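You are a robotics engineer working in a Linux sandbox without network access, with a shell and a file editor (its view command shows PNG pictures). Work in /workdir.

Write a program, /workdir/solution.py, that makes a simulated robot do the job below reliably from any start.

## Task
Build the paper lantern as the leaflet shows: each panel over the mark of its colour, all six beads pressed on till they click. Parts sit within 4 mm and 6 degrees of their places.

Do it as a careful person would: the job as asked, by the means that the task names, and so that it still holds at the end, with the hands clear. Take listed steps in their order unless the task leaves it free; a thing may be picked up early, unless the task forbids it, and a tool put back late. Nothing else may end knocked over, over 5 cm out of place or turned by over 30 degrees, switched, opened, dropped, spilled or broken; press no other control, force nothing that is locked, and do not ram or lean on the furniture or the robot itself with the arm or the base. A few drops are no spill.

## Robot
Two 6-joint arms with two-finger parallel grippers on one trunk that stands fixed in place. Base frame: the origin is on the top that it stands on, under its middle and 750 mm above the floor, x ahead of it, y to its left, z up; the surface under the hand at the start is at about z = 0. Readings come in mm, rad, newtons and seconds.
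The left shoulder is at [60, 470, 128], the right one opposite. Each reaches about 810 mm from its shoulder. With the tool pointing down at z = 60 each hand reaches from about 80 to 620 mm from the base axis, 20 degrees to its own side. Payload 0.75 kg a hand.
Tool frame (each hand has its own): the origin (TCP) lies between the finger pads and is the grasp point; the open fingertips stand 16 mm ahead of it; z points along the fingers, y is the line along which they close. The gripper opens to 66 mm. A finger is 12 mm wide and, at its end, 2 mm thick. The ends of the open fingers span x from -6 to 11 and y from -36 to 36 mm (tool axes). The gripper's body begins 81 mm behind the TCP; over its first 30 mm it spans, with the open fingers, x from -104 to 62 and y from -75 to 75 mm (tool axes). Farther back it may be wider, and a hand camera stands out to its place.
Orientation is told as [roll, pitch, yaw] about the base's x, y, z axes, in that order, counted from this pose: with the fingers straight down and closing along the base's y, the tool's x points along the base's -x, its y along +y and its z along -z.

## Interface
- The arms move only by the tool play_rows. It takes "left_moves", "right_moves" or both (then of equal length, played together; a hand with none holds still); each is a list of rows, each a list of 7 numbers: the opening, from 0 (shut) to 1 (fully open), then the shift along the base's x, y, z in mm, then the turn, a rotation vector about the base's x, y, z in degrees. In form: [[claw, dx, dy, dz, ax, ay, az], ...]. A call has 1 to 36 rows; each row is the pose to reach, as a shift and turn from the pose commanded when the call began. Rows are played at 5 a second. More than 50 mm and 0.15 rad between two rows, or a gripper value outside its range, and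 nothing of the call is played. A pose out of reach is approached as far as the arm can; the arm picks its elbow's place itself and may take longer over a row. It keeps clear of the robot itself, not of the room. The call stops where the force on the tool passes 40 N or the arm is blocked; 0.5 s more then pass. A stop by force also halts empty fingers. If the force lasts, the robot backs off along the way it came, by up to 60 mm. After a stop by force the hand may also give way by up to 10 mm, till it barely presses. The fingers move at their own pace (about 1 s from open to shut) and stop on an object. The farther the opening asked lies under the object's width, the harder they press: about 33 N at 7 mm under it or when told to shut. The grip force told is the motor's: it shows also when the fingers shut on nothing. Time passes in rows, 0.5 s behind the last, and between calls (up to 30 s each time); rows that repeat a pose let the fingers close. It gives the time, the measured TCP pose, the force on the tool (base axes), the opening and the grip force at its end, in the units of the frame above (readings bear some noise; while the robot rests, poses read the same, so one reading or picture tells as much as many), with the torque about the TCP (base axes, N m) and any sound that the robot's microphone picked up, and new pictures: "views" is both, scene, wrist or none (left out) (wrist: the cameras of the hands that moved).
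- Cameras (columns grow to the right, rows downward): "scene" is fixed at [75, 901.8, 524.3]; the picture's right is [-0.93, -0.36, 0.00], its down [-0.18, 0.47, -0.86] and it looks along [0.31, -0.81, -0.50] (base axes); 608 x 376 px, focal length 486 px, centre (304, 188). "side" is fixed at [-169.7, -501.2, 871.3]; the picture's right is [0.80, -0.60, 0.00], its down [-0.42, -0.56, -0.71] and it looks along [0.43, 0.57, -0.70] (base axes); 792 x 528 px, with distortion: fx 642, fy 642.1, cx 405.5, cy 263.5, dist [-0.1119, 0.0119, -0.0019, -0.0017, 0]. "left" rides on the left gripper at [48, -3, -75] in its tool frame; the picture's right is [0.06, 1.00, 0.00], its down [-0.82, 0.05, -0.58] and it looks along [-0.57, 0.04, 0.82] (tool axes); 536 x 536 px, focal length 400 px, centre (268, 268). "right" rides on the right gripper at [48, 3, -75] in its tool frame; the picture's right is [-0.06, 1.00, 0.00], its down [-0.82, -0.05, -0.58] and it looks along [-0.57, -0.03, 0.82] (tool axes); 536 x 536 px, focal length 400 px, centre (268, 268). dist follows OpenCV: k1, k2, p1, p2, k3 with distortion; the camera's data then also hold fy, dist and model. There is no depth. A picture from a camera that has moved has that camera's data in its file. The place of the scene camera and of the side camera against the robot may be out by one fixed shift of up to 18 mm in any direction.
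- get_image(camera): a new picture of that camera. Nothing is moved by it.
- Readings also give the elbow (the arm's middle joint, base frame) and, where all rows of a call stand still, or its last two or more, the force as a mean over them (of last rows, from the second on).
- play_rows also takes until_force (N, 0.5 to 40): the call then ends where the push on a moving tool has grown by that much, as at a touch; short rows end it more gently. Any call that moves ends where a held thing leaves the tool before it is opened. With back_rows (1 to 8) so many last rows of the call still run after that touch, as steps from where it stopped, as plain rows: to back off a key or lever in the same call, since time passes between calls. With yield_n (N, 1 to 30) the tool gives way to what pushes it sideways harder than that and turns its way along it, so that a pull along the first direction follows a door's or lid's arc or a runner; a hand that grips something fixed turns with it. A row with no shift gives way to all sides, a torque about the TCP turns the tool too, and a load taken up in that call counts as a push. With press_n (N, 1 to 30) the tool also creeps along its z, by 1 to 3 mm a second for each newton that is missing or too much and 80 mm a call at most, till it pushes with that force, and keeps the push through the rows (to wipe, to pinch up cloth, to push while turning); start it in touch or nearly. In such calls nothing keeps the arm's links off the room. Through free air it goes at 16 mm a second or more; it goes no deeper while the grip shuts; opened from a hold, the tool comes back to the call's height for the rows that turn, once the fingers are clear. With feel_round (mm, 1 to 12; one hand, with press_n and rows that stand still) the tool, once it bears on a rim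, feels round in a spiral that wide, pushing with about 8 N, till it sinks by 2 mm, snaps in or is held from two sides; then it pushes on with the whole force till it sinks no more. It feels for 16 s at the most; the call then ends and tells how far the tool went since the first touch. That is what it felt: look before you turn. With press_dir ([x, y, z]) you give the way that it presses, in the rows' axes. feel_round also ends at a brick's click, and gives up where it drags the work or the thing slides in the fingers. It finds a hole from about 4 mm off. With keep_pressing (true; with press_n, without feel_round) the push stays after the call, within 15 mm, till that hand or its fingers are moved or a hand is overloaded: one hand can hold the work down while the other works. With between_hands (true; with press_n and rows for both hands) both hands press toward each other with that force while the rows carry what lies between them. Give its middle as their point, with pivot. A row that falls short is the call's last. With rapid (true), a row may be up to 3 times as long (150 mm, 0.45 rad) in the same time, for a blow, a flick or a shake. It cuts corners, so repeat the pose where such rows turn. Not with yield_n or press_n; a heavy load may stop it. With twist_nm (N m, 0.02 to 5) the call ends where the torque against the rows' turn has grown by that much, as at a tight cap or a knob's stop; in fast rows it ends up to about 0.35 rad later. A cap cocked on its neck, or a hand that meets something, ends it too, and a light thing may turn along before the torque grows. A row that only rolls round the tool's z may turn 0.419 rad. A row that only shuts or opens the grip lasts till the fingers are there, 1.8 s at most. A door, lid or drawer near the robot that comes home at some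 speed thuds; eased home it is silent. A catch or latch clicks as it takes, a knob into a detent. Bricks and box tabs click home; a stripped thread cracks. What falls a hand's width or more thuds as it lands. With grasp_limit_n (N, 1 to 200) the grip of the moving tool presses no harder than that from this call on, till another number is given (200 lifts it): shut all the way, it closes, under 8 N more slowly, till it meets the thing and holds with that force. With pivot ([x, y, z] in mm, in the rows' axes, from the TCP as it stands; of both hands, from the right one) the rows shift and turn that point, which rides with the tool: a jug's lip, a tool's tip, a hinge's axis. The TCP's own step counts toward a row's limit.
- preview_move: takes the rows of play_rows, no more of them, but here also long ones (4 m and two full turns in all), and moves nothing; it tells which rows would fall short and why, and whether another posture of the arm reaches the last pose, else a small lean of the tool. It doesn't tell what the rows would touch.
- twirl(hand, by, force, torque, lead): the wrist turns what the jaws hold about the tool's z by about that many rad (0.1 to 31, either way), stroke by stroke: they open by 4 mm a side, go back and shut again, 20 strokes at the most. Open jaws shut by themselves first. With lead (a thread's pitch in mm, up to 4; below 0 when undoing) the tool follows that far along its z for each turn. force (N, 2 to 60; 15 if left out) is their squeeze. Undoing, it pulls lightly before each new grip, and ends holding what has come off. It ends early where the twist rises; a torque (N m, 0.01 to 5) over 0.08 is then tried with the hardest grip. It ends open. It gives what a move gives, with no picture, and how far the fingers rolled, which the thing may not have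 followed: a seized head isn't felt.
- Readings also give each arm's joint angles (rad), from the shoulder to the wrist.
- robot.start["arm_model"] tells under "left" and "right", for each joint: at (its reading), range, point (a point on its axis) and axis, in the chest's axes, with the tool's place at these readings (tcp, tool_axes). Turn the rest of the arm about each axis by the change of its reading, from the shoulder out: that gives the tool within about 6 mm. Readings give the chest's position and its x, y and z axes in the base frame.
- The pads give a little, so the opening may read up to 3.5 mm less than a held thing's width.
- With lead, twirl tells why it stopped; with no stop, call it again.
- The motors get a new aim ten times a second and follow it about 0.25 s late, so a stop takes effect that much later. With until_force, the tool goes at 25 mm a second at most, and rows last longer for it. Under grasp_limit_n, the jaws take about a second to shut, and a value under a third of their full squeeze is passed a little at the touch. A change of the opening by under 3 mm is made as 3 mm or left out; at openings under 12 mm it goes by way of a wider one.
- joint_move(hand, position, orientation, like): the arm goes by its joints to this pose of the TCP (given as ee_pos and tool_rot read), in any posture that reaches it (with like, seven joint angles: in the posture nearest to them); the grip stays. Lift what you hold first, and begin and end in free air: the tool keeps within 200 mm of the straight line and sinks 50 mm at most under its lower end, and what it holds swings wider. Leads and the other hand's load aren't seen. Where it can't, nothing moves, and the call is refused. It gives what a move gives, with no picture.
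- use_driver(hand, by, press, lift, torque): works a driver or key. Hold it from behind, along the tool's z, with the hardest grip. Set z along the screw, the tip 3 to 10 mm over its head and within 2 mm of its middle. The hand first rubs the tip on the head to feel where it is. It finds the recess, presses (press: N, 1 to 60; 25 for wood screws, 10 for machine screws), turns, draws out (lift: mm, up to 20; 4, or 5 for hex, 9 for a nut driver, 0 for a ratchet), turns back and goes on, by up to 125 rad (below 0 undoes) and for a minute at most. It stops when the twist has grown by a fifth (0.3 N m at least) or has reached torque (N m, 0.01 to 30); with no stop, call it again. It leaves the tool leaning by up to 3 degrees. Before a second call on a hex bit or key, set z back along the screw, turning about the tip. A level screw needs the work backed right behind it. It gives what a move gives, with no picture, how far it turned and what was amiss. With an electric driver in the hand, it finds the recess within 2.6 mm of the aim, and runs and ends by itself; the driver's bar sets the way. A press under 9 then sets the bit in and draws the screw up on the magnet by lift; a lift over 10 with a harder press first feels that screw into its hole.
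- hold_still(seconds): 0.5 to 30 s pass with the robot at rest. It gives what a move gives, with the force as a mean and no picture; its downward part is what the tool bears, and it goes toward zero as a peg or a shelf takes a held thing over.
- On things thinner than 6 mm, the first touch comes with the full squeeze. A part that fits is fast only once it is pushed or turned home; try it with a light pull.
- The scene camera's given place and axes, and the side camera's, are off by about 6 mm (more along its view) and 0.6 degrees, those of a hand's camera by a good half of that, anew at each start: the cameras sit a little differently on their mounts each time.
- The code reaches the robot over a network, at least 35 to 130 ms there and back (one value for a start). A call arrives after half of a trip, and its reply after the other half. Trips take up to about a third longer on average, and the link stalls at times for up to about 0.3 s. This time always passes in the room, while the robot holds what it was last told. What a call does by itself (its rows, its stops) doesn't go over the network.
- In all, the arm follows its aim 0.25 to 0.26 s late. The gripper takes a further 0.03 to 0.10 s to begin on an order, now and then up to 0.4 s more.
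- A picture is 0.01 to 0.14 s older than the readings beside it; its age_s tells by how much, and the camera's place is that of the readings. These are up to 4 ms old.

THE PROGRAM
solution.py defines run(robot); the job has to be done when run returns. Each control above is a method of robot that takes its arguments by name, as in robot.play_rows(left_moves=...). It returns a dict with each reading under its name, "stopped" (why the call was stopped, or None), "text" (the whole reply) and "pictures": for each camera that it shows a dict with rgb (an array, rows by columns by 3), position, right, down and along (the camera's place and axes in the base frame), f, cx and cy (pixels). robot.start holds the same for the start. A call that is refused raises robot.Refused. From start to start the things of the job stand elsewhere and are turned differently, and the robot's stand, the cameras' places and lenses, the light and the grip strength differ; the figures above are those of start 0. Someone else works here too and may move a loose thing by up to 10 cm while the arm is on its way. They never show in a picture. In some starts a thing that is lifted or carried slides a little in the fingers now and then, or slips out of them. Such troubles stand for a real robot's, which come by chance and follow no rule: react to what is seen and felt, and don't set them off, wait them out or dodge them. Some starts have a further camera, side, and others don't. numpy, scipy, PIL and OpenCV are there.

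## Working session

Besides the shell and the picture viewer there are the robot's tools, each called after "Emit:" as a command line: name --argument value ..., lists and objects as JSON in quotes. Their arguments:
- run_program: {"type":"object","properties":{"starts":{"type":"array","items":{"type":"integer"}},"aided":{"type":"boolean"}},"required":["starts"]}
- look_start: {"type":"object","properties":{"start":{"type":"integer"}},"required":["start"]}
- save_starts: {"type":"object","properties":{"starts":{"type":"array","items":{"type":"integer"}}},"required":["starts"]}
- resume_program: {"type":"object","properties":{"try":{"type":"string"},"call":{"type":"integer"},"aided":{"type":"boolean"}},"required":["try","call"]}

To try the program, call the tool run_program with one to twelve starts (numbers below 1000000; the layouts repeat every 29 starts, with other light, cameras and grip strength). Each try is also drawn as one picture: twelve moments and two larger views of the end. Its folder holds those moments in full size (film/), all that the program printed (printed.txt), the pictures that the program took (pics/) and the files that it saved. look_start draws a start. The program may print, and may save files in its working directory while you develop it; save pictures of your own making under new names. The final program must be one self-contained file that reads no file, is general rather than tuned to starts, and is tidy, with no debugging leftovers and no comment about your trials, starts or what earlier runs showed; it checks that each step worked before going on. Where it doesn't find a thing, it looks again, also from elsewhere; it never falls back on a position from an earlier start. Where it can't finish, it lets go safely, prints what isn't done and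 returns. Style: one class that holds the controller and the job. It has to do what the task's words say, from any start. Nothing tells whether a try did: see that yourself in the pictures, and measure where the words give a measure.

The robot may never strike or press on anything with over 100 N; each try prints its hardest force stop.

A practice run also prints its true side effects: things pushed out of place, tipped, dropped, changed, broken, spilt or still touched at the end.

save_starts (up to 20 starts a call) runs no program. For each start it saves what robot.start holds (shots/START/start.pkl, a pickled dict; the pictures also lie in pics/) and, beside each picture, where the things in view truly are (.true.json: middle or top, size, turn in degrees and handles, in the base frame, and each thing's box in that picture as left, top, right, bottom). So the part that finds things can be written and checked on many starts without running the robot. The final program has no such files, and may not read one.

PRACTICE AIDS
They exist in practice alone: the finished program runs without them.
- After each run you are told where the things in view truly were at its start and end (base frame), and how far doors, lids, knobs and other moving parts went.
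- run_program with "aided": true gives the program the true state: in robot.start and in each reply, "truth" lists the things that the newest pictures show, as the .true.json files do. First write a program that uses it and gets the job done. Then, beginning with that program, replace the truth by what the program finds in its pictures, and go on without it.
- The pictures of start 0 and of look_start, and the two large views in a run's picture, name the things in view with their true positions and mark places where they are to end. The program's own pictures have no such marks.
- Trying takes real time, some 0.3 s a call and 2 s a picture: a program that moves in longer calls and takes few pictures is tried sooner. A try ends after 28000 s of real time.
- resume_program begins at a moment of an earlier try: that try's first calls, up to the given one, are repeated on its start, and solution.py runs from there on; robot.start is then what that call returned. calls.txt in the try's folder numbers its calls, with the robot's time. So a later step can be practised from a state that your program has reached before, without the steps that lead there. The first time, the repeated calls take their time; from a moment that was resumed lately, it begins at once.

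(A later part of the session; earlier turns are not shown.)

```bash
cd /workdir && cat src/a_head.py; cat ed.py; cat wrapper.py; cat devrun.py
```

```text
"""Builds the paper lantern: posts, candle, roof, beads, then the red, yellow and green panels."""
import functools
import itertools
import re
from types import SimpleNamespace as Record

import cv2
import numpy as np
from scipy.sparse.csgraph import dijkstra
from scipy.spatial import ConvexHull
from scipy.spatial.distance import cdist
from scipy.spatial.transform import Rotation

JOINTS = [0, 1, 3, 4, 5, 6]
UP = np.array([0.0, 0.0, 1.0])
OPENING = 66.0
BAND = np.array([4.0, 10.0, 8.0, 3.5, 3.5, 4.0]) / 1000    # half the dead band of each joint, rad
SAG = np.array([6.0, 20.0, 28.0, 8.0, 16.0, 8.0]) / 1000    # the most that each joint hangs off its command, rad
REACH = np.array([400.0, 450.0, 400.0, 200.0, 250.0, 120.0])    # about how far each joint swings the hand, mm / rad
STIFFNESS = np.array([43.0, 265.0, 227.0, 10.4, 37.0, 10.4]) * 1000    # of each joint, N mm / rad
FINGERTIP = np.array([2.4, 0.0, 16.0])    # the middle of the shut fingers' end, in the tool frame
FINGER = np.array([(7.5, -0.5, 17), (7.5, 3.5, 17), (-7, -0.5, 17), (19, 22, -30), (17, 70, -45),
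                   (-15, 70, -55), (-33, 4, -55)])    # what hides the hand camera's view
AREAS = {"left": (250, 900), "middle": (20, 250), "right": (-900, 20)}    # strips of the table, by y

# The kit, in mm. A part's frame has its origin under its middle; a hexagon has a corner on x.
BASE_TOP = 32.0
POST_CIRCLE = 82.0
SLOT_APOTHEM = 71.0
ROOF_THICK = 8.0
BOARD_TOP = 8.0
HOLE_FLOOR = 8.0
POST_SHOULDER = 143.5

# For each kind: its width in the grip, the fingers' gap around it, how far the hand may be off as it grips, the height
# of its middle, the height over its seat at which the seat takes it, and that up to which the way down is narrow.
KINDS = {"post": Record(width=12.0, spread=34.0, play=8.0, middle=82.0, engage=24.0, above=44.0),
         "candle": Record(width=37.8, spread=54.0, play=6.0, middle=24.0, engage=8.0, above=90.0),
         "roof": Record(width=26.0, spread=48.0, play=9.0, middle=8.0, engage=20.5, above=45.0),
         "bead": Record(width=17.8, spread=27.0, play=5.0, middle=9.0, engage=12.5, above=40.0),
         "panel": Record(width=12.0, spread=26.0, play=6.0, middle=76.0, engage=138.0, above=0.0)}
TAB_ENDS = Record(width=56.0, spread=OPENING, play=8.0)    # more ways to pinch a panel
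SIDES = Record(width=61.0, spread=OPENING, play=8.0)
EDGE = Record(width=5.0, spread=26.0, play=8.0)
POOR = -20.0    # the fitness under which a grasp is a last resort
ALL_ROUND = np.radians(np.arange(0, 360, 15))

# Colour weights that are higher inside a feature than around it.
TINT = {"red": (1.0, -0.6, -0.4), "yellow": (0.3, 0.7, -0.8), "green": (-0.6, 1.0, -0.2),
        "gold": (0.55, 0.1, -1.0), "dark": (-0.4, -0.3, -0.3), "any": (0.0, 0.0, 0.0)}
# The hue, how far it may be off, and the saturations from which the colour is possible and sure.
HUES = {"bead": (40, 20, 0.55, 0.8), "red": (2, 13, 0.42, 0.56), "yellow": (55, 17, 0.31, 0.41),
        "green": (130, 40, 0.2, 0.34)}


# ---------------------------------------------------------------- geometry

def pose(rot=None, pos=(0, 0, 0)):
    out = np.eye(4)
    out[:3, 3] = pos
    if rot is not None:
        out[:3, :3] = rot
    return out


def rotation(vector):
    return cv2.Rodrigues(np.asarray(vector, float))[0]


def rotvec(rot):
    return Rotation.from_matrix(rot[:3, :3]).as_rotvec()


def yawed(angle, pos=(0, 0, 0)):
    return pose(rotation(UP * angle), pos)


def yaw_of(frame):
    return np.arctan2(frame[1, 0], frame[0, 0])


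def inverse(frame):
    return pose(frame[:3, :3].T, -frame[:3, :3].T @ frame[:3, 3])


def apply(frame, points):
    return np.asarray(points, float) @ frame[:3, :3].T + frame[:3, 3]


def shifted(frame, shift):
    return pose(frame[:3, :3], frame[:3, 3] + shift)


def raised(frame, height):
    return shifted(frame, UP * height)


def backed(frame, distance):
    """The tool's pose drawn back along its fingers."""
    return shifted(frame, -distance * frame[:3, 2])


def nudged(frame, step):
    """The frame turned about its own origin by step[:3] and shifted by step[3:]."""
    return pose(rotation(step[:3]) @ frame[:3, :3], frame[:3, 3] + step[3:])


def gap(start, end):
    """The step that nudges start into end."""
    return np.r_[rotvec(end[:3, :3] @ start[:3, :3].T), end[:3, 3] - start[:3, 3]]


def apart(first, second):
    return np.linalg.norm(first[:3, 3] - second[:3, 3])


def unit(vectors):
    return vectors / np.maximum(np.linalg.norm(vectors, axis=-1, keepdims=True), 1e-9)


def wrap(angle, period=2 * np.pi):
    return (angle + period / 2) % period - period / 2


def level(angle):
    return np.array([np.cos(angle), np.sin(angle), 0.0])


def tool_pose(pos, heading, lean=0.0, roll=0.0):
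    """Fingers down, then leaning out along the heading; at roll 0 the camera is behind them."""
    rot = rotation(UP * heading) @ rotation([0, -lean, 0]) @ np.diag([-1.0, 1.0, -1.0])
    return pose(rot @ rotation(UP * roll), pos)


def pointing(axis, pos):
    """The frame at pos with its z along the axis and its y level."""
    return yawed(np.arctan2(axis[1], axis[0]), pos) @ pose(rotation((0, np.arccos(np.clip(axis[2], -1, 1)), 0)))


def all_round(frame, step=15):
    """The frame turned to all sides, in steps of so many degrees, about the z axis that it is given in."""
    return [yawed(turn) @ frame for turn in np.radians(np.arange(0, 360, step))]


def round_grasp(height, lean, depth, off=FINGERTIP[0]):
    """The hand on a round part, leaning so many degrees. Its fingertips reach so deep beyond that height on
    the part's axis, which lies so far off the tool's axis."""
    return tool_pose(height * UP, 0, np.radians(lean)) @ pose(None, (-off, 0, depth - FINGERTIP[2]))


def tilt_of(frame):
    return np.degrees(np.arccos(np.clip(frame[2, 2], -1, 1)))


def lever(point, origin):
    """Maps a (turn, shift) step about origin to the same step about point."""
    out = np.eye(6)
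    out[3:, :3] = np.cross(np.eye(3), point - origin).T
    return out


# ---------------------------------------------------------------- shapes
# A shape is a list of convex pieces, each a cloud of points in the part's frame.

def turned(*profile):
    """A solid of revolution with these (radius, height) corners."""
    spokes = np.array([level(a) for a in np.arange(48) * np.pi / 24])
    return np.vstack([radius * spokes + height * UP for radius, height in profile])


def block(half_x, half_y, low, high):
    return np.array(list(itertools.product((-half_x, half_x), (-half_y, half_y), (low, high))), float)


def hexagon(apothem, low, high):
    return np.array([apothem / np.cos(np.pi / 6) * level(k * np.pi / 3) + z * UP
                     for k in range(6) for z in (low, high)])


SHAPES = {
    "base": [hexagon(85, 0, BASE_TOP), turned((24.2, BASE_TOP), (24.2, 40))],
    "post": [turned((4.2, 0), (6, 2), (6, 143.5)), turned((3, 143.5), (3, 160), (1.2, 164))],
    "cup": [turned((11, 0), (11, 20))],
    "candle": [turned((18, 0), (19, 0.9), (19.1, 48.1), (18.2, 49.6)),
               turned((2.1, 46), (4, 52.4), (3.8, 57.8), (0.7, 68))],
    "roof": [hexagon(84.8, 0, ROOF_THICK), turned((13, 20), (13, 39), (8, 44))],
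    "bead": [turned((7.5, 0), (8.6, 2.4), (8.9, 6), (8.9, 9), (8.7, 12.2), (7.5, 15.2), (5.5, 17.2), (3, 18.5),
                    (0.5, 19))],
    "panel": [block(2.5, 30.5, 0, 138), block(6, 28, 138, 152)],
    "rack": [block(9, 36, 0, 25)],
    "board": [block(155, 110, 0, BOARD_TOP)],
    "foot": [block(92, 42, 0, 12), block(42, 92, 0, 12), turned((94, 0), (94, 12)), turned((68, 12), (68, 90)),
             turned((55, 90), (55, 190))],
    "pole": [turned((50, -200), (50, 400))]}
LOOSE = (1.0, 1.0, 1.0, 99, 99, 99)    # slacks for a fit: any pose, or a level one at its height
LEVEL = (1e-4, 1e-4, 0.2, 20, 20, 1)


def distance(shape, frame, points):
    """How far each point is from the round or boxed bounds of the shape's pieces."""
    local, nearest = apply(inverse(frame), points), np.inf
    for piece in shape:
        low, high = piece.min(0), piece.max(0)
        outside = np.maximum(local - high, low - local)
        if len(piece) > 8:
            outside[..., 0] = np.linalg.norm(local[..., :2], axis=-1) - high[0]
            outside = outside[..., ::2]
        nearest = np.minimum(nearest, np.linalg.norm(np.maximum(outside, 0), axis=-1)
                             + np.minimum(outside.max(-1), 0))
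    return nearest


@functools.lru_cache
def hand_balls(opening):
    """Balls (x, y, z, radius) in the tool frame that fill the hand."""
    balls = [(52, 0, -80, 15), (30, 0, -82, 12), (-40, 0, -122, 20), (-64, 0, -117, 26), (-83, 0, -110, 26)]
    balls += [(0, 0, z, 31) for z in range(-110, -215, -25)]
    balls += [(x, y, -80, 13) for x in (-6, 6) for y in np.linspace(-64, 64, 9)]
    for z, thick in ((14.5, 3), (10, 5), (4, 7.5), (-4, 11), (-15, 16), (-28, 21), (-43, 26), (-58, 22)):
        radius = thick / 2
        balls += [(x, side * (opening / 2 + radius), z, radius) for side in (-1, 1)
                  for x in np.linspace(0.41 * z - 9.2 + radius, 11.8 - 0.24 * z - radius, 3)]
    return np.array(balls, float)


def placed_balls(balls, frame):
    return np.c_[apply(frame, balls[:, :3]), balls[:, 3]]


def skin(shape):
    """Small balls all over a shape."""
    points = np.vstack([np.linspace(first, second, int(np.linalg.norm(second - first) / 12) + 2)
                        for piece in shape
                        for first, second in itertools.combinations(piece[::6 if len(piece) > 12 else 1], 2)])
    cells = np.unique(np.floor(points / 13), axis=0, return_index=True)[1]
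    return np.c_[points[cells], np.full(len(cells), 1.0)]


SKINS = {kind: skin(SHAPES[kind]) for kind in ("post", "candle", "roof", "bead", "panel")}
PLANES = {kind: [np.unique(ConvexHull(piece[::4 if len(piece) > 12 else 1]).equations.round(3), axis=0)
                 for piece in shape] for kind, shape in SHAPES.items()}
BOUNDS = {kind: (UP * shape[-1][:, 2].max() / 2,
                 np.linalg.norm(np.vstack(shape) - UP * shape[-1][:, 2].max() / 2, axis=1).max() + 1)
          for kind, shape in SHAPES.items()}


def covered(kind, frame, eye, points):
    """Which points a part hides from an eye."""
    eye, points = apply(inverse(frame), eye), apply(inverse(frame), points)
    rays = points - eye - 2.5 * unit(points - eye)
    hidden = np.zeros(len(points), bool)
    for planes in PLANES[kind]:
        rate = rays @ planes[:, :3].T + 1e-9
        cross = (0.6 - planes[:, 3] - planes[:, :3] @ eye) / rate
        hidden |= np.where(rate < 0, cross, 0).max(1) < np.where(rate > 0, cross, 1).min(1).clip(max=1)
    return hidden
def sub(f,a,b,n=1):
    f='/workdir/'+f; s=open(f).read(); assert s.count(a)>=1,(f,a); open(f,'w').write(s.replace(a,b) if n==0 else s.replace(a,b,n))
def between(f,a,z,b):
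    """replace from a up to (not including) z"""
    f='/workdir/'+f; s=open(f).read(); i=s.index(a); j=s.index(z,i+1); open(f,'w').write(s[:i]+b+s[j:])
A,B,C,D,E,F='src/a_head.py','src/b_vision.py','src/c_control.py','src/d_find.py','src/e_hand.py','src/f_job.py'
import sys; sys.path.insert(0,'/workdir')
from devrun import *
def run(robot): main(robot)
"""dev wrapper: logging + checkpoints"""
import sys, pickle, numpy as np, time, traceback, shutil
import lantern
from lantern import *
np.set_printoptions(suppress=True,linewidth=170,precision=2)
def repinch(p): return next((q for q in [*KINDS.values(),EDGE,TAB_ENDS,SIDES] if p is not None and q.width==p.width and q.spread==p.spread),p)
class Spy:
    def __init__(s,r): s._r=r; s.start=r.start; s.Refused=r.Refused; s.calls=0; s.truth=r.start.get('truth'); s.events=[]
    def __getattr__(s,n):
        f=getattr(s._r,n)
        def g(**k):
            s.calls+=1; o=f(**k)
            if o.get('truth'): s.truth=o['truth']
            extra=[l for l in o['text'].split('\n') if not l.startswith(('left_','right_','time','chest','taken','pictures')) and 'joints allow' not in l]
            extra=[l for l in extra if not l.startswith('stops so far')]
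            if n=='preview_move' and 'fall short' in o['text']: s.say('PRV',s.calls,len(list(k.values())[0]),o['text'][21:110].replace('\n',' '))
            if n!='preview_move' and (o.get('stopped') or extra): s.events.append((s.calls,o.get('stopped'),extra)); s.say('EVT',s.calls,o.get('time'),o.get('stopped'),extra)
            return o
        return g
    def say(s,*a):
        with open('dbg.txt','a') as f: print(*a,file=f)
class Dev(LanternBuilder):
    def __init__(s,robot,state=None):
        shutil.copy('/workdir/lantern.py','lantern_used.py')
        r=Spy(robot); s.views=[]
        if state is None and robot.start['time']>0:
            import glob,os
            for f in sorted(glob.glob('/workdir/runs/*/*.pkl'),reverse=True):
                if os.path.basename(f) in('views.pkl','log.pkl') or f<'/workdir/runs/014': continue
                d=pickle.load(open(f,'rb'))['reply']
                if abs(d['time']-robot.start['time'])<1.2 and np.allclose(d['left_ee_pos'],robot.start['left_ee_pos'],atol=2.5) and np.allclose(d['right_ee_pos'],robot.start['right_ee_pos'],atol=2.5): state=f[14:]; break
            assert state,'no checkpoint'
        if state is None: super().__init__(r)
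        else:
            s.__dict__.update(pickle.load(open('/workdir/runs/'+state,'rb'))); s.robot=r; r.calls=s.calls0; s.views=[]; s.read(robot.start)
            s.random=np.random.default_rng(0); s.clicks=s.__dict__.get('clicks',len(s.seated('bead'))); s.failures=s.__dict__.get('failures',0); s.doubted=False; s.decoys=s.__dict__.get("decoys",[]); s.colours=s.colours and tuple(s.colours)
            for p in s.parts: p.shape=SHAPES[p.kind]; p.origin=getattr(p,"origin",p.frame); p.faint=getattr(p,"faint",False); p.pinch=repinch(getattr(p,"pinch",KINDS.get(p.kind)))
            for a in s.arms: a.pinch=repinch(getattr(a,"pinch",a.held and a.held.pinch))
            s.fell=s.__dict__.get("fell",np.zeros(3)); s.troubles=(RuntimeError,ValueError,cv2.error,robot.Refused)
    def note(s,*a): s.robot.say(f"[{s.robot.calls} t{s.reply['time']:.0f} v{len(s.views)}]",*[np.round(x,2) if isinstance(x,(float,np.ndarray,np.floating)) else x for x in a])
    def look(s,arm):
        v=super().look(arm); w=dict(v); w['arm']=None; w['hand']=arm.name; w['soft']=None; w['free']=np.packbits(v['free']); w['truth']=s.robot.truth; w['call']=s.robot.calls; w['tool']=s.tool(arm); w['opening']=arm.opening; w['parts']=[(p.kind,p.frame) for p in s.parts]; w['held']=[(a.held.kind,s.tool(a)@a.hold) for a in s.arms if a.held]; s.views.append(w); v['n']=len(s.views)-1; return v
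    quiet=False
    def fit(s,part,views,frame=None,*a,**k):
        f=super().fit(part,views,frame,*a,**k)
        if part is not None and not s.quiet:
            g=gap(part.frame,f.frame); s.note('  fit',part.kind,len(views),'share %.2f good %.0f'%(f.share,f.good),np.degrees(g[:3]).round(1),g[3:].round(1))
        return f
    def hush(s,name,*a,**k):
        q=s.quiet; s.quiet=True
        try: return getattr(LanternBuilder,name)(s,*a,**k)
        finally: s.quiet=q
    def identify(s,part,*a,**k):
        r=s.hush('identify',part,*a,**k); s.note('identify',part.kind,r,part.frame[:3,3].round(1),'tilt %.0f'%tilt_of(part.frame)); return r
    def identify_fallen(s,arm,part,spot):
        r=s.hush('identify_fallen',arm,part,spot); s.note('identify_fallen',arm.name,spot.round(),r,apply(part.frame,KINDS[part.kind].middle*UP).round(),part.frame[:3,2],[(t['centre'],t['yaw'],t.get('tilt')) for t in s.truth(part.colour or part.kind) if t.get('tilt',0)>10]); return r
    def sight_base(s,v): r=s.hush('sight_base',v); return r or bool(s.note('NO BASE'))
    def sight_roof(s,v,*a): r=s.hush('sight_roof',v,*a); return r or bool(s.note('NO ROOF'))
    def settle(s,arm,*a,**k):
        c=s.robot.calls; m=super().settle(arm,*a,**k); s.note('  settle %.2f in %d'%(m,s.robot.calls-c)); return m
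    def slide(s,arm,target,*a,**k):
        r=super().slide(arm,target,*a,**k)
        if k.get('touching'): s.note('  slide lag',(s.tool(arm)-target)[:3,3].round(1),s.reply[arm.name+'_ft_force'],'open',arm.opening)
        return r
    def glide(s,arm,tools,*a,**k):
        r=super().glide(arm,tools,*a,**k); s.note('  glide',r,(s.tool(arm)-tools[-1])[:3,3].round(1),s.reply[arm.name+'_ft_force'],'open',arm.opening); return r
    def push(s,arm,force,*a):
        T=[s.tool(arm)]; send=s.send; Fs=[]
        def spy(*a,**k): r=send(*a,**k); T.append(s.tool(arm)); Fs.append(s.reply[arm.name+'_ft_force']); return r
        s.send=spy
        try: super().push(arm,force,*a)
        finally: del s.send
        R=rotation(-UP*s.bearing(arm,T[0][:3,3])); d=[(R@(apply(t,FINGERTIP)-apply(T[0],FINGERTIP))).round(1) for t in T]
        s.note('  push',force,'load',d[1],(R@Fs[0]).round(),'after',d[-1],'open',arm.opening)
    def grip(s,arm,w,**k):
        r=super().grip(arm,w,**k); s.note('  grip',arm.name,w,'->',r,s.reply[arm.name+'_grasp_force']); return r
    def plan(s,arm,part,*a,**k):
        t=time.process_time(); r=super().plan(arm,part,*a,**k); r[1] is None and part.kind=='panel' or s.note('plan',arm.name,part.kind,part.frame[:3,3].round(),'score %.1f'%r[0],'lean',r[1] is not None and round(180-tilt_of(r[1])),'cpu %.1f'%(time.process_time()-t)); return r
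    def report(s,trouble): s.note('TROUBLE',trouble,where(traceback.format_exc())); print('Trouble',s.robot.calls,trouble); s.mark('t%d'%s.robot.calls); s.failures+=4*(s.failures>=4)
    def missing(s):
        n=sum(p.seat is not None for p in s.parts)
        if n!=s.__dict__.get('done',-1): s.done=n; s.mark('s%02d'%n); pickle.dump(s.views,open('views.pkl','wb'))
        return super().missing()
    def check_hold(s,arm,views):
        old=arm.hold; super().check_hold(arm,views); d=arm.hold@inverse(old)
        s.note('  hold',arm.held.kind,np.degrees(rotvec(d)).round(1),(apply(d,(0,0,12))-(0,0,12)).round(1),'open',arm.opening)
    def locate(s,part,views,*a,**k):
        f=s.hush('locate',part,views,*a,**k); g=gap(part.frame,f.frame)
        s.note('  locate',sys._getframe(1).f_code.co_name,part.kind,len(views),'share %.2f good %.0f'%(f.share,f.good),np.degrees(g[:3]).round(1),g[3:].round(1)); return f
    def truth(s,name): return [t for t in s.robot.truth or [] if name in t['name']]
    def mark(s,name):
        s.calls0=s.robot.calls; s.note('CHECKPOINT',name)
        pickle.dump({k:v for k,v in s.__dict__.items() if k not in('robot','views','troubles')},open(name+'.pkl','wb'))
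    def dump(s):
        s.mark('end'); pickle.dump(s.views,open('views.pkl','wb'))
def where(tb): return ' < '.join(reversed([l.split(' in ')[-1].strip()+':'+l.split('line ')[1].split(',')[0] for l in tb.split('\n') if l.startswith('  File') and 'devrun' not in l]))
def main(robot,f=lambda b:b.build(),state=None,cls=Dev):
    b=cls(robot,state)
    try: f(b)
    except Exception: tb=traceback.format_exc(); print(tb[-120:]); b.note(' < '.join(reversed([l.split(' in ')[-1].strip()+':'+l.split('line ')[1].split(',')[0] for l in tb.split('\n') if l.startswith('  File')])),tb.split('\n')[-2])
    finally: b.dump()

class Dropper(Dev):
    """practice only: lets the held part fall during a chosen move. drops = [(caller name, hand, kind, share of the move)]"""
    drops=[]
    def send(s,arm,commands):
        names=[]; f=sys._getframe(1)
        while f: names.append(f.f_code.co_name); f=f.f_back
        if Dropper.drops and arm.held and len(commands)>4 :
            name,hand,kind,share,*least=Dropper.drops[0]
            if name in names and hand==arm.name and kind==arm.held.kind and not s.other(arm).held and len(s.seated(kind))>=sum(least):
                Dropper.drops.pop(0); held=arm.held
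                super().send(arm,commands[:max(1,int(len(commands)*share))])
                s.note('LET FALL',kind,held.frame[:3,3].round(),'tilt %.0f'%tilt_of(held.frame))
                arm.held=None; s.grip(arm,arm.pinch.spread); s.grip(arm,0); arm.held=held; s.check_grip(arm)
        return super().send(arm,commands)
def dropping(robot,drops,f=lambda b:b.build(),state=None):
    Dropper.drops=list(drops); main(robot,f,state,Dropper)
def until(n):
    """build till so many parts are seated"""
    def f(b):
        m=b.missing
        b.missing=lambda: m() if sum(p.seat is not None for p in b.parts)<n else []
        b.finish=lambda: None
        b.failures=0
        b.mark=lambda name: None
        b.build()
    return f
```

```bash
cd /workdir && cat src/c_control.py src/z_tail.py
```

```text
class LanternBuilder:
    """The controller and the job. A RuntimeError says that the step under way has failed."""

    def __init__(self, robot):
        self.robot, self.reply = robot, robot.start
        self.troubles = (RuntimeError, ValueError, cv2.error, robot.Refused)
        chest = np.array(robot.start["chest position"], float)
        self.arms = []
        for name in ("left", "right"):
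            model = robot.start["arm_model"][name]
            zero = np.array(model["at"])[JOINTS]
            self.arms.append(Record(
                name=name, zero=zero, q=zero, limits=np.array(model["range"])[JOINTS],
                axes=unit(np.array(model["axis"])[JOINTS]), points=np.array(model["point"])[JOINTS] + chest,
                home=pose(Rotation.from_matrix(np.transpose(model["tool_axes"])).as_matrix(),
                          model["tcp"] + chest),
                # What calibration finds: joint offsets and the stand's and the camera's true places.
                offsets=np.zeros(6), stand=np.eye(4), mount=np.eye(4), lens=None,
                # The command differs from the posture by a sag and by a lead within the dead band.
                command=zero, sag=np.zeros(6), lead=np.zeros(6),
                claw=1.0, opening=OPENING, held=None, hold=None, pinch=None))
        self.left, self.right = self.arms
        self.clicks = 0
        self.read(robot.start)
        self.parts = [self.new_part("foot", pose(None, self.shoulder(arm) * (1, 1, 0))) for arm in self.arms]
        self.add_part("pole", pose(None, 200 * UP))
        self.base, self.roof, self.board, self.colours = None, None, None, None
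        self.marks, self.sightings, self.calibrated = [], [], False
        self.failures, self.doubted, self.decoys, self.fell = 0, False, [], np.zeros(3)
        self.random = np.random.default_rng(0)
        self.floors = dict.fromkeys(AREAS, 175.0)

    @staticmethod
    def new_part(kind, frame, colour=None):
        """A part; origin is where it was taken from and, once it is built in, seat is its pose on the base."""
        return Record(kind=kind, shape=SHAPES[kind], pinch=KINDS.get(kind), colour=colour,
                      frame=frame, origin=frame, seat=None, mark=None, faint=False)

    def add_part(self, kind, frame, colour=None):
        self.parts.append(self.new_part(kind, frame, colour))
        return self.parts[-1]

    def other(self, arm):
        return self.right if arm is self.left else self.left

    def loose(self, kind):
        return [part for part in self.parts if part.kind == kind and part.seat is None]

    def seated(self, kind):
        return [part for part in self.parts if part.kind == kind and part.seat is not None]

    def forget(self, parts):
        self.parts = [part for part in self.parts if not any(part is other for other in parts)]

    # ------------------------------------------------------------ kinematics

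    @staticmethod
    def chain(arm, q):
        """The tool's pose as the motors tell it, its Jacobian and the joints' places."""
        rot, shift = np.eye(3), np.zeros(3)
        axes, points = np.zeros((6, 3)), np.zeros((6, 3))
        for k, (axis, point, angle) in enumerate(zip(arm.axes, arm.points, q - arm.zero)):
            axes[k], points[k] = rot @ axis, rot @ point + shift
            rot = rot @ rotation(axis * angle)
            shift = points[k] - rot @ point
        frame = pose(rot, shift) @ arm.home
        return frame, np.vstack([axes.T, np.cross(axes, frame[:3, 3] - points).T]), points

    def solve(self, arm, target, q):
        """The joint angles near q that read as this pose, or None."""
        for _ in range(25):
            frame, jacobian, _ = self.chain(arm, q)
            error = gap(frame, target) * (200, 200, 200, 1, 1, 1)
            if np.abs(error).max() < 0.01:
                return q
            jacobian[:3] *= 200
            step = np.linalg.solve(jacobian.T @ jacobian + 4 * np.eye(6), jacobian.T @ error)
            q = q + step * min(1.0, 0.5 / np.abs(step).max())
        return None

    def tool(self, arm, q=None):
        """Where the tool truly is."""
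        return arm.stand @ self.chain(arm, (arm.q if q is None else q) + arm.offsets)[0]

    def camera(self, arm, q=None):
        return self.tool(arm, q) @ arm.lens @ arm.mount

    @staticmethod
    def shoulder(arm):
        return arm.points[1]

    def bearing(self, arm, pos):
        away = pos[:2] - self.shoulder(arm)[:2]
        return np.arctan2(away[1], away[0])

    def posture(self, arm, target, near=None, spare=1.0):
        """Joint angles that truly put the tool at the target, with some spare to all limits."""
        wrist = target[:3, 3] - 200 * target[:3, 2]
        if np.linalg.norm(wrist - self.shoulder(arm)) > 602 - 10 * spare:
            return None
        if near is None:
            near = np.array([self.bearing(arm, wrist) * arm.axes[0, 2], 0.0, 1.6, 0.0, 1.5, 0.0])
            near[5] = rotvec(inverse(self.chain(arm, near)[0]) @ target)[2]
            near[5] *= np.sign(arm.axes[5] @ arm.home[:3, 2])
        q = self.solve(arm, inverse(arm.stand) @ target, near + arm.offsets)
        if q is None:
            return None
        q = q - arm.offsets
        q[5] = wrap(q[5])
        room = np.minimum(q - arm.limits[:, 0], arm.limits[:, 1] - q).min()
        return q if min(room, q[4] - 0.25, q[2] - 0.25) > 0.02 + 0.08 * spare else None

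    def line(self, arm, target, start=None, step=12.0):
        """Postures along the straight way to the target, or None if it leaves the arm's reach."""
        q = arm.q if start is None else start
        first = self.tool(arm, q)
        way = gap(first, target)
        count = int(max(np.linalg.norm(way[3:]), np.linalg.norm(way[:3]) * 250) / step) + 1
        path = []
        for k in range(1, count + 1):
            before, q = q, self.posture(arm, nudged(first, way * k / count), q, spare=0.0)
            if q is None or np.abs(q - before).max() > 1.0:
                return None
            path.append(q)
        return path

    def swing(self, arm, start, end, step=34.0):
        """Postures along the straight way in joint space."""
        frames = [self.chain(arm, q)[0] for q in np.linspace(start, end, 6)]
        speeds = np.array([gap(a, b) for a, b in zip(frames, frames[1:])]) * 5
        length = max(np.linalg.norm(speeds[:, 3:], axis=1).max(),
                     np.linalg.norm(speeds[:, :3], axis=1).max() * 320)
        return list(np.linspace(start, end, int(length / step) + 2)[1:])

    # ------------------------------------------------------------ keeping clear

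    def balls(self, arm, q, opening=None, loaded=True):
        """Balls that fill the hand, what it holds and the forearm."""
        frame, _, joints = self.chain(arm, q + arm.offsets)
        balls = hand_balls(round(arm.opening if opening is None else opening))
        if loaded and arm.held:
            balls = np.vstack([balls, placed_balls(SKINS[arm.held.kind], arm.hold)])
        forearm = np.c_[np.linspace(joints[4], joints[2], 8), np.full(8, 30.0)]
        return placed_balls(np.vstack([placed_balls(balls, frame), forearm]), arm.stand)

    def room(self, arm, balls, ignore=()):
        """Each ball's distance from the table, the room, the parts and the other arm."""
        points, (x, y, z) = balls[:, :3], balls[:, :3].T
        free = np.minimum(z, np.maximum(530 - x, 0.7 * (z - 140 - np.maximum(x - 530, 0))))
        free = np.minimum(free, np.maximum(y + 300, z - 120))
        low, high = points.min(0) - 220, points.max(0) + 220
        for part in self.parts:
            near = (low < part.frame[:3, 3]).all() and (part.frame[:3, 3] < high).all()
            if near and not any(part is other for other in (*ignore, self.left.held, self.right.held)):
                free = np.minimum(free, distance(part.shape, part.frame, points))
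        other = self.other(arm)
        theirs = self.balls(other, other.q, loaded=not any(other.held is part for part in ignore))
        theirs = theirs[((low + 120 < theirs[:, :3]) & (theirs[:, :3] < high - 120)).all(1)]
        if len(theirs):
            free = np.minimum(free, (cdist(points, theirs[:, :3]) - theirs[:, 3]).min(1))
        return free - balls[:, 3]

    def headroom(self, balls):
        """Each ball's distance from the space in which unknown things may stand."""
        _, y, z, radius = balls.T
        free = np.min([np.maximum(np.maximum(low - y, y - high), z - self.floors[area])
                       for area, (low, high) in AREAS.items()], 0)
        if self.base:
            free = np.maximum(free, 120 - np.linalg.norm(balls[:, :2] - self.base.frame[:2, 3], axis=1))
        return free - radius

    def clearances(self, arm, q):
        balls = self.balls(arm, q)
        return np.array([self.room(arm, balls).min(), self.headroom(balls).min()])

    def allowed(self, arm, path, opening, margin=2):
        """Whether the robot lets the arm take these postures; it is asked about those near its foot."""
        shoulder = self.shoulder(arm)
        balls = np.vstack([placed_balls(hand_balls(round(opening)), self.tool(arm, q)) for q in path])
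        if (np.linalg.norm(balls[:, :2] - shoulder[:2], axis=1) - balls[:, 3] > 135)[balls[:, 2] < 260].all():
            return True
        run_up = self.swing(arm, arm.q, path[0], 120.0)[-12:-1]
        frames = [self.chain(arm, q + arm.sag)[0] for q in run_up + path[::-1][::len(path) // 25 + 1][::-1]]
        frames = [shifted(frame, -margin * level(self.bearing(arm, frame[:3, 3]))) for frame in frames]
        reply = self.listen(self.robot.preview_move(**self.rows(arm, frames, opening / OPENING)))
        short = re.search(r"fall short: row (\d+, )*(\d+)", reply["text"])
        return int(short[2]) <= len(run_up) if short else "fall short" not in reply["text"]

    def vias(self, arm, frames, count):
        """Postures above two poses, and so many more at random around them."""
        steps = [(UP * lift - pull * level(self.bearing(arm, frame[:3, 3])), frame)
                 for frame in frames for lift, pull in itertools.product((40, 100, 170, 240), (0, 80, -60))]
        for k in range(count):
            frame, turn = frames[k % 2], gap(frames[k % 2], frames[1 - k % 2]) * (1, 1, 1, 0, 0, 0)
            shift = self.random.uniform((-120, -120, 10), (120, 120, 280)) * self.random.uniform(0.2, 1)
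            steps.append((shift, nudged(frame, turn * max(self.random.uniform(-1, 1), 0))))
        return [q for q in (self.posture(arm, shifted(frame, shift), spare=0.3) for shift, frame in steps)
                if q is not None]

    def route(self, arm, target, least=0.0, effort=4):
        """A clear way to the target, or None. The room that is asked for grows away from its ends."""
        end, opening = self.posture(arm, target), max(arm.claw * OPENING, 20)
        if end is None or self.clearances(arm, end).min() < least or not self.allowed(arm, [end], opening):
            return None
        ends = [(self.tool(arm, q), self.clearances(arm, q) - 2) for q in (arm.q, end)]

        def is_clear(q):
            tool = self.tool(arm, q)
            need = np.min([room + np.array([slope, 0.4]) * apart(tool, frame) for frame, room in ends], 0)
            return (self.clearances(arm, q) >= np.minimum(need, margin)).all()

        for count, margin, slope in ((None, 20, 0.25), (0, 20, 0.25), (60, 16, 0.15), (200, 10, 0.05))[:effort]:
            vias = [] if count is None else self.vias(arm, [frame for frame, _ in ends], count)
            path = self.shortest(arm, np.array([arm.q, end] + list(filter(is_clear, vias))), is_clear, opening)
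            if path:
                return path
        return None

    def shortest(self, arm, nodes, is_clear, opening):
        """The shortest clear way from the first of these postures to the second by way of the others, or None."""
        costs, free, refusals = cdist(nodes * REACH, nodes * REACH) + 40, set(), 0
        for _ in range(300):
            before = dijkstra(costs, indices=1, return_predecessors=True)[1]
            if before[0] < 0 or refusals > 5:
                break
            edges = [(0, before[0])]
            while edges[-1][1] != 1:
                edges.append((edges[-1][1], before[edges[-1][1]]))
            for edge in (edge for edge in edges if edge not in free):
                path = self.swing(arm, *nodes[list(edge)], 16.0)
                clear = all(map(is_clear, path[2:-1:4] + path[:-1:4] + path[1:-1:2]))
                if not (clear and self.allowed(arm, path, opening)):
                    costs[edge] = costs[edge[::-1]] = 0
                    refusals += clear
                    break
                free.add(edge)
            else:
                return [q for a, b in edges for q in self.swing(arm, nodes[a], nodes[b]) + [nodes[b]]][:-1]
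        return None

    # ------------------------------------------------------------ motion

    def listen(self, reply):
        """Counts the beads that are fast: one snaps as it goes home and pops as it comes loose."""
        heard = "".join(line for line in reply["text"].splitlines() if line.startswith("heard"))
        self.clicks += heard.count("snap") - heard.count("pop")
        return reply

    def read(self, reply):
        self.reply = reply
        self.listen(reply)
        for arm in self.arms:
            rot = Rotation.from_euler("xyz", reply[arm.name + "_tool_rot"]).as_matrix()
            frame = pose(rot @ np.diag([-1.0, 1.0, -1.0]), reply[arm.name + "_ee_pos"])
            angles = np.array(reply[arm.name + "_joint angles"])[JOINTS]
            q = self.solve(arm, frame, angles)
            arm.q, arm.opening = angles if q is None else q, reply[arm.name + "_opening"]
            if arm.held:
                arm.held.frame = self.tool(arm) @ arm.hold

    def rows(self, arm, frames, claw):
        steps = [gap(self.chain(arm, arm.command)[0], frame) for frame in frames]
        return {arm.name + "_moves": [[claw, *step[3:].tolist(), *np.degrees(step[:3]).tolist()] for step in steps]}

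    def send(self, arm, commands):
        """Plays joint commands as rows; False if the robot stopped them or fell short of them."""
        while commands:
            frames = [self.chain(arm, q)[0] for q in commands[:36]]
            self.read(self.robot.play_rows(**self.rows(arm, frames, arm.claw)))
            short = re.search(r"row (\d+):.*short by ([\d.]+) mm", self.reply["text"])
            played = int(short[1]) if short else len(frames)
            arm.command, commands = commands[played - 1], commands[played:]
            if self.reply["stopped"]:
                arm.command, arm.lead = arm.q + arm.sag, np.zeros(6)
            self.check_grip(arm)
            if self.reply["stopped"] or (short and float(short[2]) > 1):
                return False
        return True

    def check_grip(self, arm):
        """Notes it if the hand has lost what it held."""
        if arm.held and (arm.opening < 0.4 * arm.pinch.width or "left the tool" in str(self.reply["stopped"])):
            part, arm.held = arm.held, None
            self.fell = part.frame[:3, 3]
            part.frame = yawed(yaw_of(part.frame), (*self.fell[:2], BOARD_TOP))
            if part is not self.roof and part is not self.other(arm).held:
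                self.forget([part])
            raise RuntimeError(f"the {part.kind} has slipped out of the fingers")

    def follow(self, arm, path, touching=False):
        """Takes the arm through these postures, leading each joint by its dead band."""
        before, commands = arm.q, []
        for q in path:
            arm.lead = np.clip(arm.lead + 6 * (q - before), -BAND, BAND)
            commands.append(q + arm.sag + arm.lead)
            before = q
        commands = self.swing(arm, arm.command, commands[0], 42.0) + commands[1:] + commands[-1:]
        done = self.send(arm, commands)
        if not touching:
            self.take_up_slack(arm)
        return done

    @staticmethod
    def take_up_slack(arm):
        """Learns the sag in free air. More than a joint can sag means that the command was not as reckoned."""
        arm.lead = np.clip(arm.command - arm.q - arm.sag, -BAND, BAND)
        arm.sag = np.clip(arm.command - arm.q - arm.lead, -SAG, SAG)
        arm.command = arm.q + arm.sag + arm.lead

    def travel(self, arm, path):
        if path is None:
            raise RuntimeError("no clear way")
        self.follow(arm, path)
        if self.reply["stopped"] or apart(self.tool(arm), self.tool(arm, path[-1])) > 25:
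            raise RuntimeError(f"stopped on the way ({self.reply['stopped']})")

    def go(self, arm, target):
        self.travel(arm, self.route(arm, target))

    def slide(self, arm, target, step=12.0, touching=False):
        """Moves straight to the target."""
        path = self.line(arm, target, step=step)
        if path is None:
            raise RuntimeError("out of reach")
        return self.follow(arm, path, touching)

    def settle(self, arm, target, way, point=(0, 0, 0), within=0.6, tries=7):
        """Comes to the target along the way, again and again till the tool's point is on that line."""
        goal = self.posture(arm, target, arm.q, spare=0.0)
        back = self.posture(arm, shifted(target, -12 * way), arm.q, spare=0.0)
        if goal is None or back is None:
            raise RuntimeError("out of reach")
        back = back - goal
        back = np.where(back < 0, -1, 1) * np.maximum(np.abs(back), 2.5 * BAND)
        command = goal + arm.sag - np.sign(back) * BAND
        for attempt in range(tries):
            self.send(arm, self.swing(arm, arm.command, command + back)
                      + [command + back * share for share in (1, 0.5, 0, 0)])
            if self.reply["stopped"]:
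                raise RuntimeError("the hand has met something")
            error = apply(self.tool(arm), point) - apply(target, point)
            turn = np.linalg.norm(gap(self.tool(arm), target)[:3])
            miss = max(np.linalg.norm(np.cross(error, way)), abs(error @ way) / 3, 50 * turn)
            if miss < within * (1 + 0.12 * attempt):
                break
            command = command + (0.6 if attempt else 0.9) * np.clip(goal - arm.q, -0.03, 0.03)
        arm.lead = -np.sign(back) * BAND
        arm.sag = arm.command - arm.q - arm.lead
        return miss

    def grip(self, arm, width):
        """Sets the fingers to this width and gives the opening that they came to."""
        arm.claw = float(np.clip(width / OPENING, 0, 1))
        self.send(arm, [arm.command] * 3)
        return arm.opening

    # ------------------------------------------------------------ looking

    def look(self, arm):
        picture = self.listen(self.robot.get_image(camera=arm.name))["pictures"][arm.name]
        axes = np.c_[picture["right"], picture["down"], picture["along"]]
        frame = pose(Rotation.from_matrix(axes).as_matrix(), picture["position"])
        if arm.lens is None:
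            arm.lens = inverse(self.chain(arm, arm.q)[0]) @ frame
        q = self.solve(arm, frame @ inverse(arm.lens), arm.q)
        if q is not None:
            arm.q = q
        view = {"arm": arm, "q": arm.q, "cam": self.camera(arm), "f": picture["f"],
                "middle": np.array([picture["cx"], picture["cy"]]) - 0.5,
                "soft": cv2.GaussianBlur(np.asarray(picture["rgb"], np.float32), (0, 0), 0.7)}
        view["free"] = np.zeros(view["soft"].shape[:2], np.uint8)
        view["free"][3:-3, 3:-3] = 1
        for side in (1, -1):
            finger = apply(self.tool(arm), (FINGER + (0, arm.opening / 2, 0)) * (1, side, 1))
            cv2.fillConvexPoly(view["free"], cv2.convexHull(project(view, finger).astype(np.int32)), 0)
        return view

    @staticmethod
    def viewpoint(arm, target, distance, heading, slant, roll=0.0, rise=0.12):
        """The tool's pose from which the camera sees the target slant rad off the vertical."""
        ray = unit(arm.lens[:3, 2] - rise * arm.lens[:3, 1])
        frame = tool_pose((0, 0, 0), heading, slant - np.arccos(ray[2]))
        frame[:3, :3] = rotation(frame[:3, :3] @ ray * roll) @ frame[:3, :3]
        return shifted(frame, target - apply(frame, arm.lens[:3, 3] + ray * distance))

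    def look_at(self, arm, target, distance, turn, slant, roll=0.0, rise=0.12):
        """A view of the target from about there (degrees; turn counts from the arm's bearing), or None."""
        target = np.asarray(target, float)
        heading = self.bearing(arm, target)
        for further, share, flatter in itertools.product((1, 1.25, 1.6, 0.8), (1, 0.5, 0), (0, 15, -15, 30, 45, -40)):
            path = self.route(arm, self.viewpoint(arm, target, distance * further,
                                                  heading + np.radians(turn * share),
                                                  np.radians(slant + flatter), np.radians(roll), rise), 16.0, 3)
            if path is not None:
                self.travel(arm, path + path[-1:])
                return self.look(arm)
        return None

    def hidden(self, view, points, but=None):
        """Which points the known parts hide in this view."""
        eye, hidden = view["cam"][:3, 3], np.zeros(len(points), bool)
        rays = unit(points - eye)
        for part in self.parts:
            centre, reach = BOUNDS[part.kind]
            near = np.linalg.norm(np.cross(apply(part.frame, centre) - eye, rays), axis=1) < reach
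            if part is not but and near.any():
                hidden[near] |= covered(part.kind, part.frame, eye, points[near])
        return hidden

    def see(self, arm, target, *looks):
        """Those of the views that can be had."""
        return [view for view in (self.look_at(arm, target, *look) for look in looks) if view]

    def fit(self, part, views, frame=None, reaches=(7, 4, 2), slack=(0.02, 0.02, 0.02, 9, 9, 3), model=None,
            about=None):
        """Fits a part's pose to views, leaving out what other parts hide."""
        return fit_pose(views, self.model_of(part) if model is None else model,
                        part.frame if frame is None else frame, reaches, slack,
                        functools.partial(self.hidden, but=part), about)

    def locate(self, part, views, slack, about=None):
        """The best of the fits begun at the part's pose and beside it.

        That is level, or shifted in the x-z plane of about and turned about its y."""
        steps = [pose(None, way * 4) for way in np.eye(3)[:2] if about is None]
        if about is not None:
            steps = [about @ step @ inverse(about) for step in (pose(None, (4, 0, 0)), pose(None, (0, 0, 4)),
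                                                                pose(rotation((0, 0.045, 0))), pose(rotation((0, 0.09, 0))))]
        fits = [self.fit(part, views, step @ part.frame, (14, 8, 4, 2), slack, about=about)
                for step in (np.eye(4), *steps, *map(inverse, steps))]
        return max(fits, key=lambda fit: fit.good * (1 - apart(fit.frame, part.frame) / 100))

    @staticmethod
    def is_shown(part, views, fit):
        """Whether a fit has found the part: by its edges and, for a bead or the candle, by its colour."""
        if part.kind not in ("bead", "candle"):
            return fit.share > 0.3
        kind = KINDS[part.kind]
        disc = apply(fit.frame, kind.middle * UP) + [kind.width / 4 * level(turn) for turn in ALL_ROUND]
        colour = np.mean([sample(likeness(view, part.kind), project(view, disc)[None]) for view in views])
        return fit.share + min(colour, 0.45) > 0.68

    def model_of(self, part):
        if part.kind == "panel":
            return functools.partial(panel_model, part.colour)
        if part.kind == "base":
            return functools.partial(frame_model, self.colours, [post.seat for post in self.seated("post")])
        return MODELS[part.kind]

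    # ------------------------------------------------------------ calibration

    def calibrate(self):
        """Fits joint offsets, stands, camera mounts and the landmarks' poses to all sightings."""
        spread = np.r_[np.radians([0.4, 0.5, 0.5, 3, 3, 0.3]), np.radians([0.3, 0.3, 0.1]), 1, 1, 2,
                       np.radians([0.4, 0.4, 0.4]), 4, 4, 4]
        prior = 1 / np.concatenate([spread, spread] + [mark.slack for mark in self.marks]) ** 2
        for _ in range(4):
            state = [np.r_[arm.offsets, gap(np.eye(4), arm.stand), gap(np.eye(4), arm.mount)]
                     for arm in self.arms]
            normal, pull = np.diag(prior), -prior * np.r_[state[0], state[1], np.zeros(len(prior) - 36)]
            for arm, q, mark, seen, covariance in self.sightings:
                camera = self.camera(arm, q)
                measured = camera @ seen
                spin = np.kron(np.eye(2), camera[:3, :3])
                tool, jacobian, _ = self.chain(arm, q + arm.offsets)
                rows = np.zeros((6, len(prior)))
                first, place = 0 if arm is self.left else 18, measured[:3, 3]
                rows[:, first:first + 18] = np.hstack([lever(place, tool[:3, 3]) @ jacobian,
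                                                       lever(place, np.zeros(3)),
                                                       lever(place, camera[:3, 3]) @ spin])
                rows[:, 36 + 6 * mark:42 + 6 * mark] = -np.eye(6)
                error = gap(measured, self.marks[mark].frame)
                weight = np.linalg.inv(spin @ covariance @ spin.T + np.diag([1e-6] * 3 + [0.12] * 3))
                weight /= 1 + error @ weight @ error / 40
                normal += rows.T @ weight @ rows
                pull += rows.T @ weight @ error
            step = np.linalg.solve(normal, pull)
            for arm, change in zip(self.arms, step[:36].reshape(2, 18)):
                arm.offsets = arm.offsets + change[:6]
                arm.stand = nudged(arm.stand, change[6:12])
                arm.mount = nudged(arm.mount, change[12:])
            for mark, change in zip(self.marks, step[36:].reshape(-1, 6)):
                mark.frame = nudged(mark.frame, change)

    def add_sighting(self, view, part, fit):
        """Calibrates with one more view of a part; a part that has moved is a new landmark."""
        known = sum(sighting[0] is view["arm"] for sighting in self.sightings)
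        moved = np.linalg.norm(gap(part.frame, fit.frame) * (80, 80, 80, 1, 1, 1))
        if part.mark is None or moved > (45 if known < 2 else 15 if known < 5 else 8):
            part.mark = len(self.marks)
            if part is self.base:
                self.marks.append(Record(frame=yawed(yaw_of(fit.frame), fit.frame[:3, 3] * (1, 1, 0)),
                                         slack=(1e-5, 1e-5, 1, 99, 99, 1e-3)))
            else:
                self.marks.append(Record(frame=fit.frame, slack=(0.05, 0.05, 1, 99, 99, 20)))
        spin = np.kron(np.eye(2), view["cam"][:3, :3])
        covariance = spin.T @ np.linalg.inv(fit.information + 1e-6 * np.eye(6)) @ spin
        self.sightings.append((view["arm"], view["q"], part.mark, inverse(view["cam"]) @ fit.frame, covariance))
        self.calibrate()
        part.frame = self.marks[part.mark].frame
        self.move_lantern(self.base.frame)

    def move_lantern(self, frame):
        self.base.frame = frame
        for part in self.parts:
            if part.seat is not None:
                part.frame = frame @ part.seat

    def sight_base(self, view):
        """Whether this view shows the base; if so, it is added to the sightings."""
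        guesses = [(self.base.frame, self.colours)] if self.base else []
        for frame, colours in itertools.chain(guesses, find_base(view)):
            frame = self.fit(self.base, [view], frame, (10, 6, 4), LOOSE, base_marks(colours)).frame
            fit = self.fit(self.base, [view], frame, (3, 2), LOOSE, base_model(colours))
            if fit.share > 0.36 and fit.good > 100:
                if not self.base:
                    self.base, self.colours = self.add_part("base", fit.frame), colours
                fit.frame = min((fit.frame @ yawed(k * np.pi / 3) for k in range(6) if colours[k] == self.colours[0]),
                                key=lambda turn: abs(gap(turn, self.base.frame)[2]))
                self.add_sighting(view, self.base, fit)
                return True
        return False

    def sight_roof(self, view, middle):
        """Whether this view shows the roof; if so, it is added to the sightings, or the lantern is set under it."""
        slack, model = (LEVEL, roof_model()) if self.seated("roof") else (LOOSE, roof_model()[96:])
        for search in (False, True) if self.roof else (True,):
            for frame in find_roof(view, middle, (120, 160)) if search else [self.roof.frame]:
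                frame = self.fit(self.roof, [view], frame, (10, 6, 4), slack, model).frame
                fit = self.fit(self.roof, [view], frame, (3, 2), slack, roof_model())
                if fit.share > 0.36 and fit.good > 100:
                    self.roof = self.roof or self.add_part("roof", fit.frame)
                    fit.frame = min((fit.frame @ yawed(k * np.pi / 3) for k in range(6)),
                                    key=lambda turn: abs(gap(turn, self.roof.frame)[2]))
                    if self.roof.seat is None:
                        self.add_sighting(view, self.roof, fit)
                    else:
                        frame = fit.frame @ inverse(self.roof.seat)
                        self.move_lantern(yawed(yaw_of(frame), (*fit.frame[:2, 3], 0)))
                    return True
        return False


def run(robot):
    LanternBuilder(robot).build()
```

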